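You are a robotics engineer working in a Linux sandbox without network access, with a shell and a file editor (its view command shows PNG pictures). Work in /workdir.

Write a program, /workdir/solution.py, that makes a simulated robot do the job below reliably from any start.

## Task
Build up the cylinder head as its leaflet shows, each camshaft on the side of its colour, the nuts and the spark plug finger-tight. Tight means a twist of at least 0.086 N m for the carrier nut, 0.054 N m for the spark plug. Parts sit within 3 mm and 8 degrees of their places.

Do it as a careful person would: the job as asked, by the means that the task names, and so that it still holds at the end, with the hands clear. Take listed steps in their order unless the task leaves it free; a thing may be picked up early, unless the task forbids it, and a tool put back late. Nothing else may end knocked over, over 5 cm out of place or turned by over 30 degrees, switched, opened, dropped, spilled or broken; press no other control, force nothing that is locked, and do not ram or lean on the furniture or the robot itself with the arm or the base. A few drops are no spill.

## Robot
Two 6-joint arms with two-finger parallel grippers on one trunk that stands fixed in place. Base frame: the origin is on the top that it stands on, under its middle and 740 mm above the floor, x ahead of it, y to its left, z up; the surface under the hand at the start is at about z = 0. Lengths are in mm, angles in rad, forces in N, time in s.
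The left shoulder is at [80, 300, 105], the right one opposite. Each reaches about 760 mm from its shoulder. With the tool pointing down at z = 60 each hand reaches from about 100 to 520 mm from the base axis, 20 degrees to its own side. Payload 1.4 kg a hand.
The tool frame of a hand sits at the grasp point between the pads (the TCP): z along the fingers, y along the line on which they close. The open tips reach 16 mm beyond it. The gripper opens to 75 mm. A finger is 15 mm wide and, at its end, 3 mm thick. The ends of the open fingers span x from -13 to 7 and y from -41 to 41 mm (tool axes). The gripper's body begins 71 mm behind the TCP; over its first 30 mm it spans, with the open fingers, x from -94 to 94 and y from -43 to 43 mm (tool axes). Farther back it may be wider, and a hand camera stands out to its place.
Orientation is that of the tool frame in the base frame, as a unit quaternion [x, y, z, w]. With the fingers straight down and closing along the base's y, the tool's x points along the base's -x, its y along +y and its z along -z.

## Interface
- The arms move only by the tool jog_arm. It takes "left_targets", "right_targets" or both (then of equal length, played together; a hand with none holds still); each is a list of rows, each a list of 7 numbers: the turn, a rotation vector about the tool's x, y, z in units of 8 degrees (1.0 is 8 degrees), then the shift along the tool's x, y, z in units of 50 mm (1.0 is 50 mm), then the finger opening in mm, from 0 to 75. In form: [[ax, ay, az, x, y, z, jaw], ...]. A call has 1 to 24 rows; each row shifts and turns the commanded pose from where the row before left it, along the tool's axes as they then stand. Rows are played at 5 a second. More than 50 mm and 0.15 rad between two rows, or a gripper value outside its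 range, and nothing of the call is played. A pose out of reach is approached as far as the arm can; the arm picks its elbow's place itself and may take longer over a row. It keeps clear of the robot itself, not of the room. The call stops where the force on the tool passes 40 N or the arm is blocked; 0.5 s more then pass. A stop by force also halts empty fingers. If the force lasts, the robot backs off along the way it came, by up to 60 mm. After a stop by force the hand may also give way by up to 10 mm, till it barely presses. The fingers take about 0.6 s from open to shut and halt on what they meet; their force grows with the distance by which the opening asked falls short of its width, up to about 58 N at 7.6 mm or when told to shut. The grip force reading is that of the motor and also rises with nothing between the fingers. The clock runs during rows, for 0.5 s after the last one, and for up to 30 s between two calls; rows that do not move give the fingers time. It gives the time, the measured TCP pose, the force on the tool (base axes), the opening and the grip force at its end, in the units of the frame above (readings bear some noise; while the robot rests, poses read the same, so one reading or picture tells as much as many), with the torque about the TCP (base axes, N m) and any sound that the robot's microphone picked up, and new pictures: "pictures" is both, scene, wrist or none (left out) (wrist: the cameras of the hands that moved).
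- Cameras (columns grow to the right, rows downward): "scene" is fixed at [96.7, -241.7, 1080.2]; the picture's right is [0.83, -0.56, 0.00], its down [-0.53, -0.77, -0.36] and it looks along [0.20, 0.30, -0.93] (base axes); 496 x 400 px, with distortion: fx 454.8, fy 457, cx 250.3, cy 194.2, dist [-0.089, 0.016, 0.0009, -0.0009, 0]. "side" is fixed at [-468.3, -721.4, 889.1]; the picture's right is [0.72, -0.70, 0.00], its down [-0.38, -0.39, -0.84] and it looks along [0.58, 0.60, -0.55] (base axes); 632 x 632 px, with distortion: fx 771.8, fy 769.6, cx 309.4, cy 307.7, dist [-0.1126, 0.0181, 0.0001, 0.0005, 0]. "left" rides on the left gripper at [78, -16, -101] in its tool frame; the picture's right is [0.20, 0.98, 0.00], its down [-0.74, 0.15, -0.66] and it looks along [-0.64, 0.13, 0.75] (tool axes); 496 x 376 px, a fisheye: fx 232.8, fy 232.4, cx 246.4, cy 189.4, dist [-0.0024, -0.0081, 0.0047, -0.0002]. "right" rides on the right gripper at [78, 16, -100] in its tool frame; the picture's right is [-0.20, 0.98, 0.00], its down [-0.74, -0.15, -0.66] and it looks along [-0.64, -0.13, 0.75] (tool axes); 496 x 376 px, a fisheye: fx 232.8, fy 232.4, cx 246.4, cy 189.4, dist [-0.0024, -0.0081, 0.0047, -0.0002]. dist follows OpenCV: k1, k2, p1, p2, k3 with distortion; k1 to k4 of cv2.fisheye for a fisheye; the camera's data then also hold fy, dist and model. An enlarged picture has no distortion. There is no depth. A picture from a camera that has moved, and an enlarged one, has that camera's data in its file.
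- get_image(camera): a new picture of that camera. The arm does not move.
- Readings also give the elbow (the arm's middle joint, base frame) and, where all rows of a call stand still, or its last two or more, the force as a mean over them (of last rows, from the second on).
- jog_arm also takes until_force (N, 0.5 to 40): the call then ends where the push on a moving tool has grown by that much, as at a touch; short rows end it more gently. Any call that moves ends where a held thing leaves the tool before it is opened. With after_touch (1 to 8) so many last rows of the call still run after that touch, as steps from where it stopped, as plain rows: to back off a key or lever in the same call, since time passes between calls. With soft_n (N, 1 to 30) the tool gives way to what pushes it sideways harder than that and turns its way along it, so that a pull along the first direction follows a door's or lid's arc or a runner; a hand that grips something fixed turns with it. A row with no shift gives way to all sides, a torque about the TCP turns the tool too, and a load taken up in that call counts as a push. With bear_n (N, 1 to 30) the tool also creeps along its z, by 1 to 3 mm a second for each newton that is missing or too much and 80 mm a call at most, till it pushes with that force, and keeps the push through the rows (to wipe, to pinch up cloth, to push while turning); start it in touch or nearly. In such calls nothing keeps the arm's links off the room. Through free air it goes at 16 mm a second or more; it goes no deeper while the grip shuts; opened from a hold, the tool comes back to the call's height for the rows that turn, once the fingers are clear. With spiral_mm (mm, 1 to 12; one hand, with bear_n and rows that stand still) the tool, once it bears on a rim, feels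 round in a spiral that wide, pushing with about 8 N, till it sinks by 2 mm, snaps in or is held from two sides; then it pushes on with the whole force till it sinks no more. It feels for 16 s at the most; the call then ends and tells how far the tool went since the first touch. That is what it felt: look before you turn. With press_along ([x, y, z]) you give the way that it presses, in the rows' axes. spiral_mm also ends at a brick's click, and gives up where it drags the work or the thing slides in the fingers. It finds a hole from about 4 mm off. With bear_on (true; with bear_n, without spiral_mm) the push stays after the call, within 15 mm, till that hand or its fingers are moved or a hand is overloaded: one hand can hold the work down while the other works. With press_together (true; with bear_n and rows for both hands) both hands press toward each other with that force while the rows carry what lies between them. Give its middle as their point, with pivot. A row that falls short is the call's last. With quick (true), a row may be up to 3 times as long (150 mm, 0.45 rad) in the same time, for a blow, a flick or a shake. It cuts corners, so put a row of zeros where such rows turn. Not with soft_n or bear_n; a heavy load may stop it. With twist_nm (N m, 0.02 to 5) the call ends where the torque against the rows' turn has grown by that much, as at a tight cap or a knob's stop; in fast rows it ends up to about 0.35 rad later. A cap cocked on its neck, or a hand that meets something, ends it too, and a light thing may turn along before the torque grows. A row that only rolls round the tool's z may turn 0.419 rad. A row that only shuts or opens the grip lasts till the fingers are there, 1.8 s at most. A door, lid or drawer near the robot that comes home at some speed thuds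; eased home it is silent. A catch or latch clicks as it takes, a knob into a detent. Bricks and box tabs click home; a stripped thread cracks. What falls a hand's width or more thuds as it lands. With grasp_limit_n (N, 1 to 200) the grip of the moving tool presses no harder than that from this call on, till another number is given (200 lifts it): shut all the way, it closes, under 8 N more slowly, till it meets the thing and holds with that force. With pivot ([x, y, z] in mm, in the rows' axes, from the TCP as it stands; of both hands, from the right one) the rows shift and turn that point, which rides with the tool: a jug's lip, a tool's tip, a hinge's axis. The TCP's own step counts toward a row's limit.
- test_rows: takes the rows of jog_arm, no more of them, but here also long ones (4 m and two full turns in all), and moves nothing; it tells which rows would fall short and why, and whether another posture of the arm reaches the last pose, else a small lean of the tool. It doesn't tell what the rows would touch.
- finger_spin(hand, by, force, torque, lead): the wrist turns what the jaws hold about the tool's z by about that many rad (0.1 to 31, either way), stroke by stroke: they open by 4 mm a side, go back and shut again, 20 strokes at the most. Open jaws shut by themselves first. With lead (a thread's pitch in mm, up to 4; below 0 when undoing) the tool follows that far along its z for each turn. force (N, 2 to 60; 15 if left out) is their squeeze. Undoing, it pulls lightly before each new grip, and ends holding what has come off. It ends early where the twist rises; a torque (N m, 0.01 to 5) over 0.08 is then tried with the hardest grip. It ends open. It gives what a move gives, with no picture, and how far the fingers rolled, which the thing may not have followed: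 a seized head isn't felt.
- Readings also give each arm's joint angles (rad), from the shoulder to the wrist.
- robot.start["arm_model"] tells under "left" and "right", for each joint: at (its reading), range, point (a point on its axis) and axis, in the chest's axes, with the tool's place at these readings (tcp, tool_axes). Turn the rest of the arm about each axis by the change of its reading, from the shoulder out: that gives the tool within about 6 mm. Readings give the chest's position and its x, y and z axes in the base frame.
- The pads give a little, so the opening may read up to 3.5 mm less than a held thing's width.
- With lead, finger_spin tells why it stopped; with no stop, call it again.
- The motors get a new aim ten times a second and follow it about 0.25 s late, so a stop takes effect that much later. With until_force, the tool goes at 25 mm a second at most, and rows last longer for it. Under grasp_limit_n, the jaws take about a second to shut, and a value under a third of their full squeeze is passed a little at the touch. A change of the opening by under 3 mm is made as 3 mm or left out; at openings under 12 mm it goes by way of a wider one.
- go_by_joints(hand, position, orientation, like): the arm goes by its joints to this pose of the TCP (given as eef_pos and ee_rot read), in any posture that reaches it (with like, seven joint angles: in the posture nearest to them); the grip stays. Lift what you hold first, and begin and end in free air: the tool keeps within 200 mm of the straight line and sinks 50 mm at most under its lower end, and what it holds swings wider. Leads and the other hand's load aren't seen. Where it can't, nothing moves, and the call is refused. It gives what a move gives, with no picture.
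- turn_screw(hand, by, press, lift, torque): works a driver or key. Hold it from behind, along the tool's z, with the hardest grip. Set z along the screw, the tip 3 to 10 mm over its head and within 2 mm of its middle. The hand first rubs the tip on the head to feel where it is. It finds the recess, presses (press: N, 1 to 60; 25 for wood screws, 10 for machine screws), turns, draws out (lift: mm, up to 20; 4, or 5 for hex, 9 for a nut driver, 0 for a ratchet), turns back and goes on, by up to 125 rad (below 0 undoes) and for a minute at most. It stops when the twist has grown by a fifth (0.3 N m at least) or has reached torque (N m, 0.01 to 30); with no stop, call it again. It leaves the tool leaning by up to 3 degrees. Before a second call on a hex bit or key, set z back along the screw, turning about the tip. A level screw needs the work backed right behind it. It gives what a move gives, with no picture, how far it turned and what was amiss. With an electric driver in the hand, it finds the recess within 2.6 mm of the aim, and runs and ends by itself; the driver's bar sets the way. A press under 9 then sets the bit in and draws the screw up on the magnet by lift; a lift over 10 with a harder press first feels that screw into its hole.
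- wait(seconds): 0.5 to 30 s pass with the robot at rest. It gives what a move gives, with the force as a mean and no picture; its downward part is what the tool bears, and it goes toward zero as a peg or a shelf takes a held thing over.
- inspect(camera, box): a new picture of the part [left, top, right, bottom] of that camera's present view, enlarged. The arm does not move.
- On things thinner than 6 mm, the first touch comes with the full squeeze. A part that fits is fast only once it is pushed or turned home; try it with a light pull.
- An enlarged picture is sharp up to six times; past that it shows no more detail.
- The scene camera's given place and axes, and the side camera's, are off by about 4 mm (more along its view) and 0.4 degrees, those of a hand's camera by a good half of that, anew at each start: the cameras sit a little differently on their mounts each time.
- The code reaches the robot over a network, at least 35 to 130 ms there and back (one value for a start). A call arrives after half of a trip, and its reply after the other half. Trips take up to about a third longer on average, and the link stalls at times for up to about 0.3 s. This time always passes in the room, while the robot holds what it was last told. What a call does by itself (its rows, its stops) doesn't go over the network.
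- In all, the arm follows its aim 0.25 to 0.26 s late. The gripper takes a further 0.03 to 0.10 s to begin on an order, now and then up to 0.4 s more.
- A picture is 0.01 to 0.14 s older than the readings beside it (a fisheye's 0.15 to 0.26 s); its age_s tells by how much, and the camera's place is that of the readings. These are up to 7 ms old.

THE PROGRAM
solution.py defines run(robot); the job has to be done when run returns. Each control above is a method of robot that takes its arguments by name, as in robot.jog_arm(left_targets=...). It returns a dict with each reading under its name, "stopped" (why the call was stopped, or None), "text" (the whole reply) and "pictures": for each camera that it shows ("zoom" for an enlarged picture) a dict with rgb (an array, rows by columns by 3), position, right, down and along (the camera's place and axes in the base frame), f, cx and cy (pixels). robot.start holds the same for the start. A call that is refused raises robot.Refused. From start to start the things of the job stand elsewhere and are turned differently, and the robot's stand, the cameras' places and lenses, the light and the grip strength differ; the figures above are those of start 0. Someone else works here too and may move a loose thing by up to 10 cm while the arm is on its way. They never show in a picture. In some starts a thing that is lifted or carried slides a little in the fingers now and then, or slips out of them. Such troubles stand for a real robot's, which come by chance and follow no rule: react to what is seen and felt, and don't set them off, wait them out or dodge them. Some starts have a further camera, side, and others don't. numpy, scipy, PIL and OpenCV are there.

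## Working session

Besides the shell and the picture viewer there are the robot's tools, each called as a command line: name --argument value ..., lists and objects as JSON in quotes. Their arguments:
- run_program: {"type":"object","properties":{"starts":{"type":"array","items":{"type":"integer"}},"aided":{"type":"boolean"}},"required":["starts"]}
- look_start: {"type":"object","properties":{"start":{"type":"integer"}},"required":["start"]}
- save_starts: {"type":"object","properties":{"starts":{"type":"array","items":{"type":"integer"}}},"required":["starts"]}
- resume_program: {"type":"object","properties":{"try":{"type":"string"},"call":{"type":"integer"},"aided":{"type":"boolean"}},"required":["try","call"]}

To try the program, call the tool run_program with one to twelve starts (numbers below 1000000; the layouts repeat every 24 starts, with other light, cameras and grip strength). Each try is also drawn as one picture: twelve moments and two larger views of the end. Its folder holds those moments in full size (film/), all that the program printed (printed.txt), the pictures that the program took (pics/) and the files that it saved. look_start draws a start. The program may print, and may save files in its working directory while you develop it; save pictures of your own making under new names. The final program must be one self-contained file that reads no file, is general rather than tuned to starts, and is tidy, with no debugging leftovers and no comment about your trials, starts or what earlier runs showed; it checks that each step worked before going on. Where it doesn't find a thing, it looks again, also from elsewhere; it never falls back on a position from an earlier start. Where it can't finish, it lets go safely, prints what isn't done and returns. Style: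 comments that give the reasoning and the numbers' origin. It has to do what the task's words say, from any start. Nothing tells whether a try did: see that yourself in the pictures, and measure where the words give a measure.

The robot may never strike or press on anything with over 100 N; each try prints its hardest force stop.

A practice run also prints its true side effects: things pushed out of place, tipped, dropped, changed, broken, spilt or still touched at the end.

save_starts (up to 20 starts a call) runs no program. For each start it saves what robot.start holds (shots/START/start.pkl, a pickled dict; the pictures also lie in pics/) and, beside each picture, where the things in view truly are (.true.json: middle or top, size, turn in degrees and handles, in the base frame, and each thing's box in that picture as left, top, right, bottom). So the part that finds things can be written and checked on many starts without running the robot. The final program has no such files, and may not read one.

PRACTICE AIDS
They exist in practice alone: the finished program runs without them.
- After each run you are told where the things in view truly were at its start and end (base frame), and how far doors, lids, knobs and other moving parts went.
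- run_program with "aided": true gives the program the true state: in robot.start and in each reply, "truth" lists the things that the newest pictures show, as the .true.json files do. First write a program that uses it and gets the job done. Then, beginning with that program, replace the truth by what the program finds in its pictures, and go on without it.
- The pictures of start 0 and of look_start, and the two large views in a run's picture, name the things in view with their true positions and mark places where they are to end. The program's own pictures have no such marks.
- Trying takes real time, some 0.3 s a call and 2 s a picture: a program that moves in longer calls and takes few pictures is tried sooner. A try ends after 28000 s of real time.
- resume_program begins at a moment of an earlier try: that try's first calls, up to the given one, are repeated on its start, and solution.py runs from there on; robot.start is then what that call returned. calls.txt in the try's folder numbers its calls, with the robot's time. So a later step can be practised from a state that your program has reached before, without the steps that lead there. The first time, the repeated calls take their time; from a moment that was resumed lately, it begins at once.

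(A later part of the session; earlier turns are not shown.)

View /tmp/m.jpg

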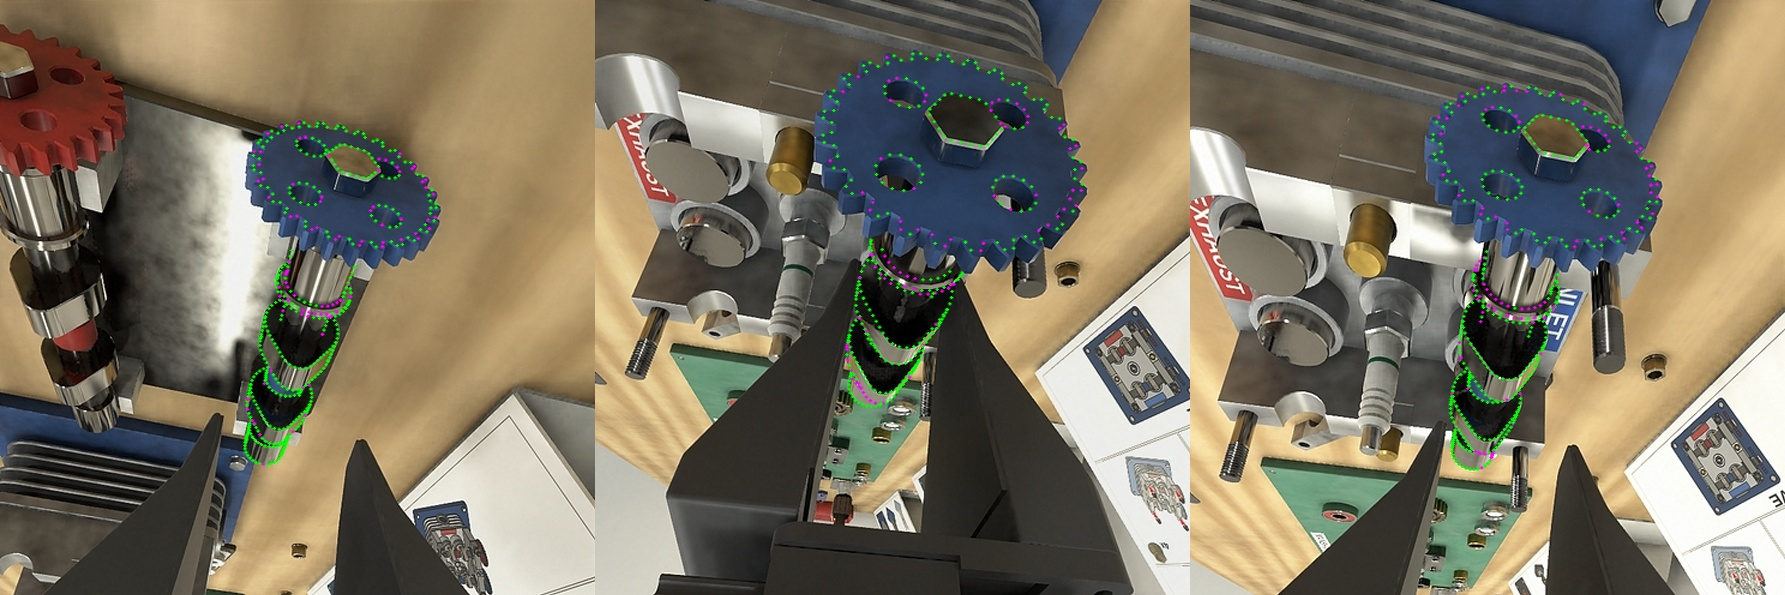

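```bash
cd /workdir; wc -l src/*.py; cat src/00_head.py src/10_geometry.py src/20_shape.py src/25_models.py
```

```text
    10 src/00_head.py
    77 src/10_geometry.py
   150 src/20_shape.py
   193 src/25_models.py
   251 src/30_view.py
   306 src/40_arm.py
   108 src/45_space.py
    36 src/50_calibrate.py
   100 src/55_kinds.py
   216 src/60_survey.py
    90 src/65_world.py
   236 src/70_plan.py
    78 src/75_closeup.py
   471 src/80_job.py
  2322 total
"""Build up the cylinder head."""
import itertools
import math
from functools import cached_property, lru_cache

import cv2
import numpy as np
from scipy.optimize import least_squares
from scipy.spatial import ConvexHull
from scipy.spatial.transform import Rotation

# ---------------------------------------------------------------------------
# Geometry. Poses are 4 x 4 matrices, lengths mm, angles rad.
# ---------------------------------------------------------------------------
DEG = np.pi / 180
EX, EY, EZ = np.eye(3)


def pose(rot=None, pos=(0, 0, 0)):
    T = np.eye(4)
    if rot is not None:
        T[:3, :3] = rot
    T[:3, 3] = pos
    return T


def shift(x=0.0, y=0.0, z=0.0):
    return pose(None, (x, y, z))


def rot_x(a):
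    c, s = np.cos(a), np.sin(a)
    return np.array([[1, 0, 0, 0], [0, c, -s, 0], [0, s, c, 0], [0, 0, 0, 1.0]])


def rot_y(a):
    c, s = np.cos(a), np.sin(a)
    return np.array([[c, 0, s, 0], [0, 1, 0, 0], [-s, 0, c, 0], [0, 0, 0, 1.0]])


def rot_z(a):
    c, s = np.cos(a), np.sin(a)
    return np.array([[c, -s, 0, 0], [s, c, 0, 0], [0, 0, 1, 0], [0, 0, 0, 1.0]])


def inv(T):
    return pose(T[:3, :3].T, -T[:3, :3].T @ T[:3, 3])


def apply(T, points):
    return np.asarray(points, float) @ T[:3, :3].T + T[:3, 3]


def from_step(step):
    """Pose of a step given as (shift, rotation vector)."""
    return pose(cv2.Rodrigues(np.array(step[3:], float))[0], step[:3])


def to_step(T):
    return np.r_[T[:3, 3], Rotation.from_matrix(T[:3, :3]).as_rotvec()]


def norm(v):
    return np.linalg.norm(v, axis=-1)


def unit(v):
    v = np.asarray(v, float)
    return v / (norm(v)[..., None] + 1e-12)


def wrap(a, period=2 * np.pi):
    return (a + period / 2) % period - period / 2


def angle_between(a, b):
    return np.arctan2(norm(np.cross(a, b)), np.dot(a, b))


def turn_onto(a, b):
    """The least turn that takes direction a to direction b."""
    return from_step(np.r_[0, 0, 0, unit(np.cross(a, b)) * angle_between(a, b)])


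def heading(T):
    return np.arctan2(T[1, 0], T[0, 0])


# ---------------------------------------------------------------------------
# Shapes: the edges that a camera sees of a thing, and convex solids that
# serve both to hide edges and to keep the hand clear of it.
# ---------------------------------------------------------------------------
def polygon(radius, sides, turn=0.0):
    a = turn + np.arange(sides) * 2 * np.pi / sides
    return radius * np.c_[np.cos(a), np.sin(a)]


class Solid:
    """The convex hull of some corners."""

    def __init__(self, corners):
        self.corners = np.asarray(corners, float)
        hull = ConvexHull(self.corners)
        planes = np.unique(hull.equations.round(6), axis=0)
        self.normals, self.offsets = planes[:, :3], planes[:, 3]
        self.triangles = self.corners[hull.simplices]
        self.low, self.high = self.corners.min(axis=0), self.corners.max(axis=0)

    def skin(self, spacing):
        """Points all over the surface, no farther apart than spacing."""
        points = []
        for a, b, c in self.triangles:
            n = int(np.ceil(max(norm(b - a), norm(c - a), norm(c - b)) / spacing))
            i, j = np.tril_indices(n + 1)
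            points.append(a + np.outer(i / n, b - a) + np.outer(j / n, c - b))
        return np.vstack(points)

    def distance(self, points):
        """How far points lie outside (a lower bound beyond corners); < 0 inside."""
        return (points @ self.normals.T + self.offsets).max(axis=1)

    def hides(self, eye, points, grow):
        """Whether the solid, grown by so much, stands between eye and points."""
        start = self.normals @ eye + self.offsets - grow
        slope = (points - eye) @ self.normals.T
        at = -start / np.where(np.abs(slope) < 1e-9, 1e-9, slope)
        enter = np.where(slope < 0, at, 0).max(axis=1)
        leave = np.where(slope >= 0, at, 1).min(axis=1)
        return np.maximum(enter, 0) < np.minimum(leave, 1)


class Shape:
    """Edge samples (points with tangents), round walls and solids of one thing."""

    def __init__(self, spacing):
        self.spacing = spacing
        self.points, self.tangents = np.zeros((0, 3)), np.zeros((0, 3))
        self.walls, self.solids = [], []

    def _add(self, points, tangents):
        self.points = np.vstack([self.points, points])
        self.tangents = np.vstack([self.tangents, np.broadcast_to(tangents, points.shape)])

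    def _fractions(self, length, least=1):
        n = max(least, int(round(round(length, 0) / self.spacing)))
        return (np.arange(n)[:, None] + 0.5) / n

    def line(self, *corners):
        for a, b in zip(np.array(corners[:-1], float), np.array(corners[1:], float)):
            self._add(a + (b - a) * self._fractions(norm(b - a)), unit(b - a))

    def arc(self, T, radius, start=0.0, end=2 * np.pi):
        """Part of a circle round the z axis of T."""
        a = start + (end - start) * self._fractions(radius * (end - start), 4)
        x, y = T[:3, 0], T[:3, 1]
        self._add(T[:3, 3] + radius * (np.cos(a) * x + np.sin(a) * y), np.cos(a) * y - np.sin(a) * x)

    def box(self, low, high):
        self.solids.append(Solid([(x, y, z) for x in (low[0], high[0]) for y in (low[1], high[1])
                                  for z in (low[2], high[2])]))

    def prism(self, T, radius, z0, z1, sides=12):
        self.solids.append(Solid(apply(T, [(x, y, z) for x, y in polygon(radius, sides) for z in (z0, z1)])))

    def cylinder(self, T, radius, z0, z1, rims=(True, True)):
        """A cylinder round the z axis of T: its rims, its outline and its solid."""
        for z, shown in zip((z0, z1), rims):
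            if shown:
                self.arc(T @ shift(z=z), radius)
        heights = z0 + (z1 - z0) * self._fractions(z1 - z0)
        self.walls.append((T[:3, 3] + heights * T[:3, 2], T[:3, 2], radius))
        self.prism(T, radius, z0, z1, 16)

    def extrusion(self, T, outline, z0, z1, uprights=True):
        """A convex outline (x, y) drawn out along the z axis of T."""
        low, high = (apply(T, [(x, y, z) for x, y in outline]) for z in (z0, z1))
        for rim in (low, high):
            self.line(*rim, rim[0])
        for ends in zip(low, high) if uprights else ():
            self.line(*ends)
        self.solids.append(Solid([*low, *high]))

    def edges(self, eye):
        """The samples that can be seen from eye, given in the shape's own frame."""
        points, tangents = [self.points], [self.tangents]
        for middles, axis, radius in self.walls:
            out = eye - middles[0]
            out -= axis * (out @ axis)
            if norm(out) > 1.5 * radius:
                c = radius / norm(out)
                across = np.sqrt(1 - c * c) * np.cross(axis, unit(out))
                for side in (-1, 1):
                    points.append(middles + radius * (c * unit(out) + side * across))
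                    tangents.append(np.broadcast_to(axis, middles.shape))
        points, tangents = np.vstack(points), np.vstack(tangents)
        seen = ~self.hides(eye, points, -0.25)
        return points[seen], tangents[seen]

    def hides(self, eye, points, grow):
        hidden = np.zeros(len(points), bool)
        middle, radius = self.ball
        along = np.maximum(unit(points - eye) @ (middle - eye), 0)
        if (norm(middle - eye) ** 2 - along ** 2 < (radius + abs(grow)) ** 2).any():
            for solid in self.solids:
                hidden |= solid.hides(eye, points, grow)
        return hidden

    def distance(self, points):
        return np.min([solid.distance(points) for solid in self.solids], axis=0)

    @cached_property
    def corners(self):
        return np.vstack([solid.corners for solid in self.solids])

    @cached_property
    def ball(self):
        middle = (self.corners.min(axis=0) + self.corners.max(axis=0)) / 2
        return middle, norm(self.corners - middle).max()

    @cached_property
    def skin(self):
        """Points over the outer surface, about 1.5 spacings apart."""
        points = np.vstack([solid.skin(self.spacing) for solid in self.solids])
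        points = points[self.distance(points) > -0.3]
        points = points[np.argsort(-points[:, 2])]          # of each cell the highest is kept
        cells = np.floor(points / (1.5 * self.spacing)).astype(int)
        return np.vstack([self.corners, points[np.unique(cells, axis=0, return_index=True)[1]]])



def unhidden(screens, eye, points, grow=1.0):
    """Which points an eye sees past some (shape, pose) pairs."""
    seen = np.ones(len(points), bool)
    for shape, T in screens:
        back = inv(T)
        seen &= ~shape.hides(apply(back, eye), apply(back, points), grow)
    return seen

# ---------------------------------------------------------------------------
# The kit, measured from enlarged pictures. The head's frame lies on the table
# under the spark plug, x toward the INLET label, y toward the sprockets.
# ---------------------------------------------------------------------------
PLATE_HALF, PLATE_TOP, DECK_TOP = 88.0, 10.0, 60.0
VALVE_X, VALVE_Y, GUIDE_TOP, VALVE_TOP = 38.0, 19.0, 75.0, 79.3
BOSS_TOP = 73.0
WALL_Y, WALL_TOP = 52.0, 98.0
STUD_X, STUD_TOP = 61.0, 129.0
LOBE_BASE, LOBE_NOSE, LOBE_RISE = 13.7, 6.2, 13.9     # two radii, and how far their centres are apart
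SIGNS = (-1, 1)


def head_shape():
    s = Shape(3.0)
    s.solids.append(Solid([(a * x, b * y, z) for a in SIGNS for b in SIGNS for z in (0, PLATE_TOP)
                           for x, y in ((PLATE_HALF, 82), (82, PLATE_HALF))]))
    s.box((-73, -62, 0), (73, 62, DECK_TOP))
    s.cylinder(np.eye(4), 12.8, DECK_TOP, BOSS_TOP, (False, True))
    s.arc(shift(z=BOSS_TOP), 5.3)
    saddle = 10.35
    for a in SIGNS:
        s.line((a * PLATE_HALF, -78, 9.4), (a * PLATE_HALF, 78, 9.4))
        s.line((-78, a * PLATE_HALF, 9.4), (78, a * PLATE_HALF, 9.4))
        s.line(*[(a * x, y, DECK_TOP) for x, y in ((59, -25), (59, 25), (71, 25), (71, -25), (59, -25))])
        y0, y1 = a * WALL_Y - 8, a * WALL_Y + 8
        s.arc(shift(0, a * WALL_Y, WALL_TOP), 5.45)
        s.box((-71, y0, DECK_TOP), (71, y1, WALL_TOP - saddle))
        for x0, x1 in ((-71, -VALVE_X - saddle), (saddle - VALVE_X, VALVE_X - saddle), (VALVE_X + saddle, 71)):
            s.box((x0, y0, DECK_TOP), (x1, y1, WALL_TOP))
            s.line(*[(x, y, WALL_TOP) for x, y in ((x0, y0), (x1, y0), (x1, y1), (x0, y1), (x0, y0))])
        for b in SIGNS:
            s.prism(shift(b * 77, a * 77), 7.5, PLATE_TOP, 16, 6)
            s.cylinder(shift(b * STUD_X, a * WALL_Y), 3.85, WALL_TOP, STUD_TOP, (False, True))
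            for y in (y0, y1):
                s.arc(shift(b * VALVE_X, y, WALL_TOP) @ rot_x(np.pi / 2), saddle, np.pi, 2 * np.pi)
            valve = shift(b * VALVE_X, a * VALVE_Y)
            s.cylinder(valve, 17.3, DECK_TOP, GUIDE_TOP, (False, True))
            s.arc(valve @ shift(z=GUIDE_TOP), 13.4)
            s.cylinder(valve, 9.45, VALVE_TOP - 3, VALVE_TOP, (False, True))
    return s


def tappet_shape(spacing):
    """Origin under the open end."""
    s = Shape(spacing)
    s.cylinder(np.eye(4), 13.0, 0, 21.4)
    s.arc(shift(z=22), 12.5)
    return s


def dowel_shape(spacing):
    s = Shape(spacing)
    s.cylinder(np.eye(4), 5.0, 1.0, 22.8)
    for z in (0, 24):
        s.arc(shift(z=z), 3.8)
    s.prism(np.eye(4), 3.7, 0, 24)
    return s


def nut_shape(spacing):
    """Origin under the flange, two corners of the hexagon on x."""
    s = Shape(spacing)
    s.cylinder(np.eye(4), 8.1, 0, 1.6)
    s.extrusion(np.eye(4), polygon(7.4, 6), 1.6, 10.4)
    s.arc(shift(z=11), 4.85)
    return s


def plug_shape(spacing):
    """Origin at the end of the thread. The hexagon may stand any way, so it has no edges here."""
    s = Shape(spacing)
    s.cylinder(np.eye(4), 4.95, 0, 12.2, (True, False))
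    s.cylinder(np.eye(4), 7.5, 12.2, 21.7, (True, False))
    s.prism(np.eye(4), 9.1, 21.7, 30.5)
    s.prism(np.eye(4), 5.3, 30.5, 65)
    s.cylinder(np.eye(4), 5.3, 35, 61, (False, False))
    for z in (39.75, 41.65):                     # the green ring
        s.arc(shift(z=z), 5.42)
    s.cylinder(np.eye(4), 3.0, 65.6, 72.6, (True, False))
    s.arc(shift(z=73), 2.6)
    return s


def carrier_shape(spacing):
    """Origin under the dowel hole, x along the bar."""
    s = Shape(spacing)
    length, width, top, saddle = 69.7, 7.7, 18.0, 10.4
    s.box((-length, -width, 0), (length, width, top))
    s.line(*[(a * length, b * width, top) for a, b in ((1, 1), (1, -1), (-1, -1), (-1, 1), (1, 1))])
    s.arc(shift(z=top), 5.55)
    for a in SIGNS:
        s.arc(shift(a * STUD_X, 0, top), 4.65)
        s.line((a * length, -width, 0), (a * length, width, 0))
        for x in (9.0, 52.4):                    # where the machined pads end
            s.line(*[(a * x, b * width, z) for b, z in ((-1, 0), (-1, top), (1, top), (1, 0))])
        for y in (-width, width):
            s.arc(shift(a * VALVE_X, y) @ rot_x(np.pi / 2), saddle, 0, np.pi)
            s.line((a * length, y, 0), (a * (VALVE_X + saddle), y, 0))
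            s.line((0, y, 0), (a * (VALVE_X - saddle), y, 0))
    return s


def camshaft_shape(spacing, any_roll=False):
    """Origin midway between the journals, y toward the sprocket, z toward the lobes' noses.

    With any_roll it has only those edges that stay as it rolls about its axis.
    """
    s = Shape(spacing)
    axis = rot_x(-np.pi / 2) @ rot_z(-np.pi / 2)
    for radius, y0, y1 in ((8.0, -63, 70.3), (10.0, -61, -43.4), (8.3, -5.6, 5.6),
                           (12.5, 40.8, 42.5), (10.0, 43.4, 61), (12.5, 61.9, 63.6)):
        s.cylinder(axis, radius, y0, y1)
    base, nose, rise = LOBE_BASE, LOBE_NOSE, LOBE_RISE
    flank = np.arccos((base - nose) / rise)
    lobe = [(base * np.cos(a), base * np.sin(a)) for a in np.linspace(flank, 2 * np.pi - flank, 14)]
    lobe += [(rise + nose * np.cos(a), nose * np.sin(a)) for a in np.linspace(-flank, flank, 7)]
    for y in (-VALVE_Y, VALVE_Y):
        s.cylinder(axis, base, y - 6, y + 6, (any_roll, any_roll))
        if not any_roll:
            s.extrusion(axis, lobe, y - 6, y + 6, uprights=False)
    s.prism(axis, 7.5, 76.2, 81)
    if any_roll:
        s.cylinder(axis, 24.5, 70.3, 76.2)
        return s
    s.prism(axis, 26.0, 70.3, 76.2, 26)
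    for y in (70.3, 76.2):
        for a, b in polygon(15.1, 4, np.pi / 4):
            s.arc(axis @ shift(a, b, y), 4.2)
        for tooth, side in itertools.product(range(26), SIGNS):
            s.line(*apply(axis @ rot_z(np.pi / 2 + tooth * np.pi / 13), [(22.8, side * 1.95, y), (26, side * 0.5, y)]))
    bolt = apply(axis, [(a, b, 81) for a, b in polygon(7.1, 6, np.pi / 2)])
    s.line(*bolt, bolt[0])
    return s


def rectangle(half_x, half_y):
    return [(-half_x, -half_y), (half_x, -half_y), (half_x, half_y), (-half_x, half_y)]


def rack_shape(spacing):
    """The camshafts' rest: a plate with four V-blocks."""
    s = Shape(spacing)
    s.extrusion(np.eye(4), rectangle(66, 66), 0, 6, uprights=False)
    for a, b, c in itertools.product(SIGNS, repeat=3):
        s.extrusion(shift(a * 42, b * 52) @ rot_x(np.pi / 2),
                    [(0, 6), (c * 17, 6), (c * 17, 31), (c * 11, 31), (0, 19.5)], -6, 6)
    return s


def stand_shape(spacing):
    """The spark plug's stand: two plates with three bosses."""
    s = Shape(spacing)
    s.extrusion(np.eye(4), rectangle(56, 19), 0, 6, uprights=False)
    s.extrusion(np.eye(4), rectangle(52, 15), 6, 11, uprights=False)
    for x in (-38, 0, 38):
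        s.cylinder(shift(x), 11.6, 11, 23, (False, True))
        s.arc(shift(x, 0, 23), 5.4)
    return s


# The fingers are flat blades. Each row is a height (tool z), how far the blade reaches back
# there (tool x) and its thickness; the front edge stays at x = 6.6.
TIP_Z, BLADE_FRONT = 15.5, 6.6
BLADE = ((TIP_Z, -6.5, 2.4), (-10, -28.5, 6.9), (-31, -52, 15.5), (-46, -82, 22), (-62, -94, 23))


@lru_cache(maxsize=None)
def hand_shape(gap):
    """The gripper at an opening, in its tool frame."""
    s = Shape(1.5)
    for side in SIGNS:
        def place(x, out, z):
            return x, side * (gap / 2 + out), z
        for rows in zip(BLADE, BLADE[1:]):
            s.solids.append(Solid([place(x, out, z) for z, back, thick in rows
                                   for x in (back, BLADE_FRONT) for out in (0, thick)]))
        s.line(place(6.7, 2.13, 14.8), place(6.7, 6.5, -8.2))
        s.line(place(6.7, 9.15, -17.2), place(6.7, 18.95, -39.2))
        s.line(place(-5, 0, TIP_Z), place(5, 0, TIP_Z))
        s.line(place(-6.7, 0, 14.8), place(-25.3, 0, -9.2))
    s.box((-96, -44, -101), (10, 44, -60))
    s.box((-80, -36, -260), (-8, 36, -101))
    return s


@lru_cache(maxsize=None)
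def camera_solid(name):
    """The hand's camera and its stalk, which stand out on the tool's +x side."""
    y = -16 if name == "left" else 16
    cube = [(78 + a, y + b, -105 + c) for a in (-18, 18) for b in (-18, 18) for c in (-18, 18)]
    return Solid(cube + [(-20, b, c) for b in (-10, 10) for c in (-101, -125)])
```

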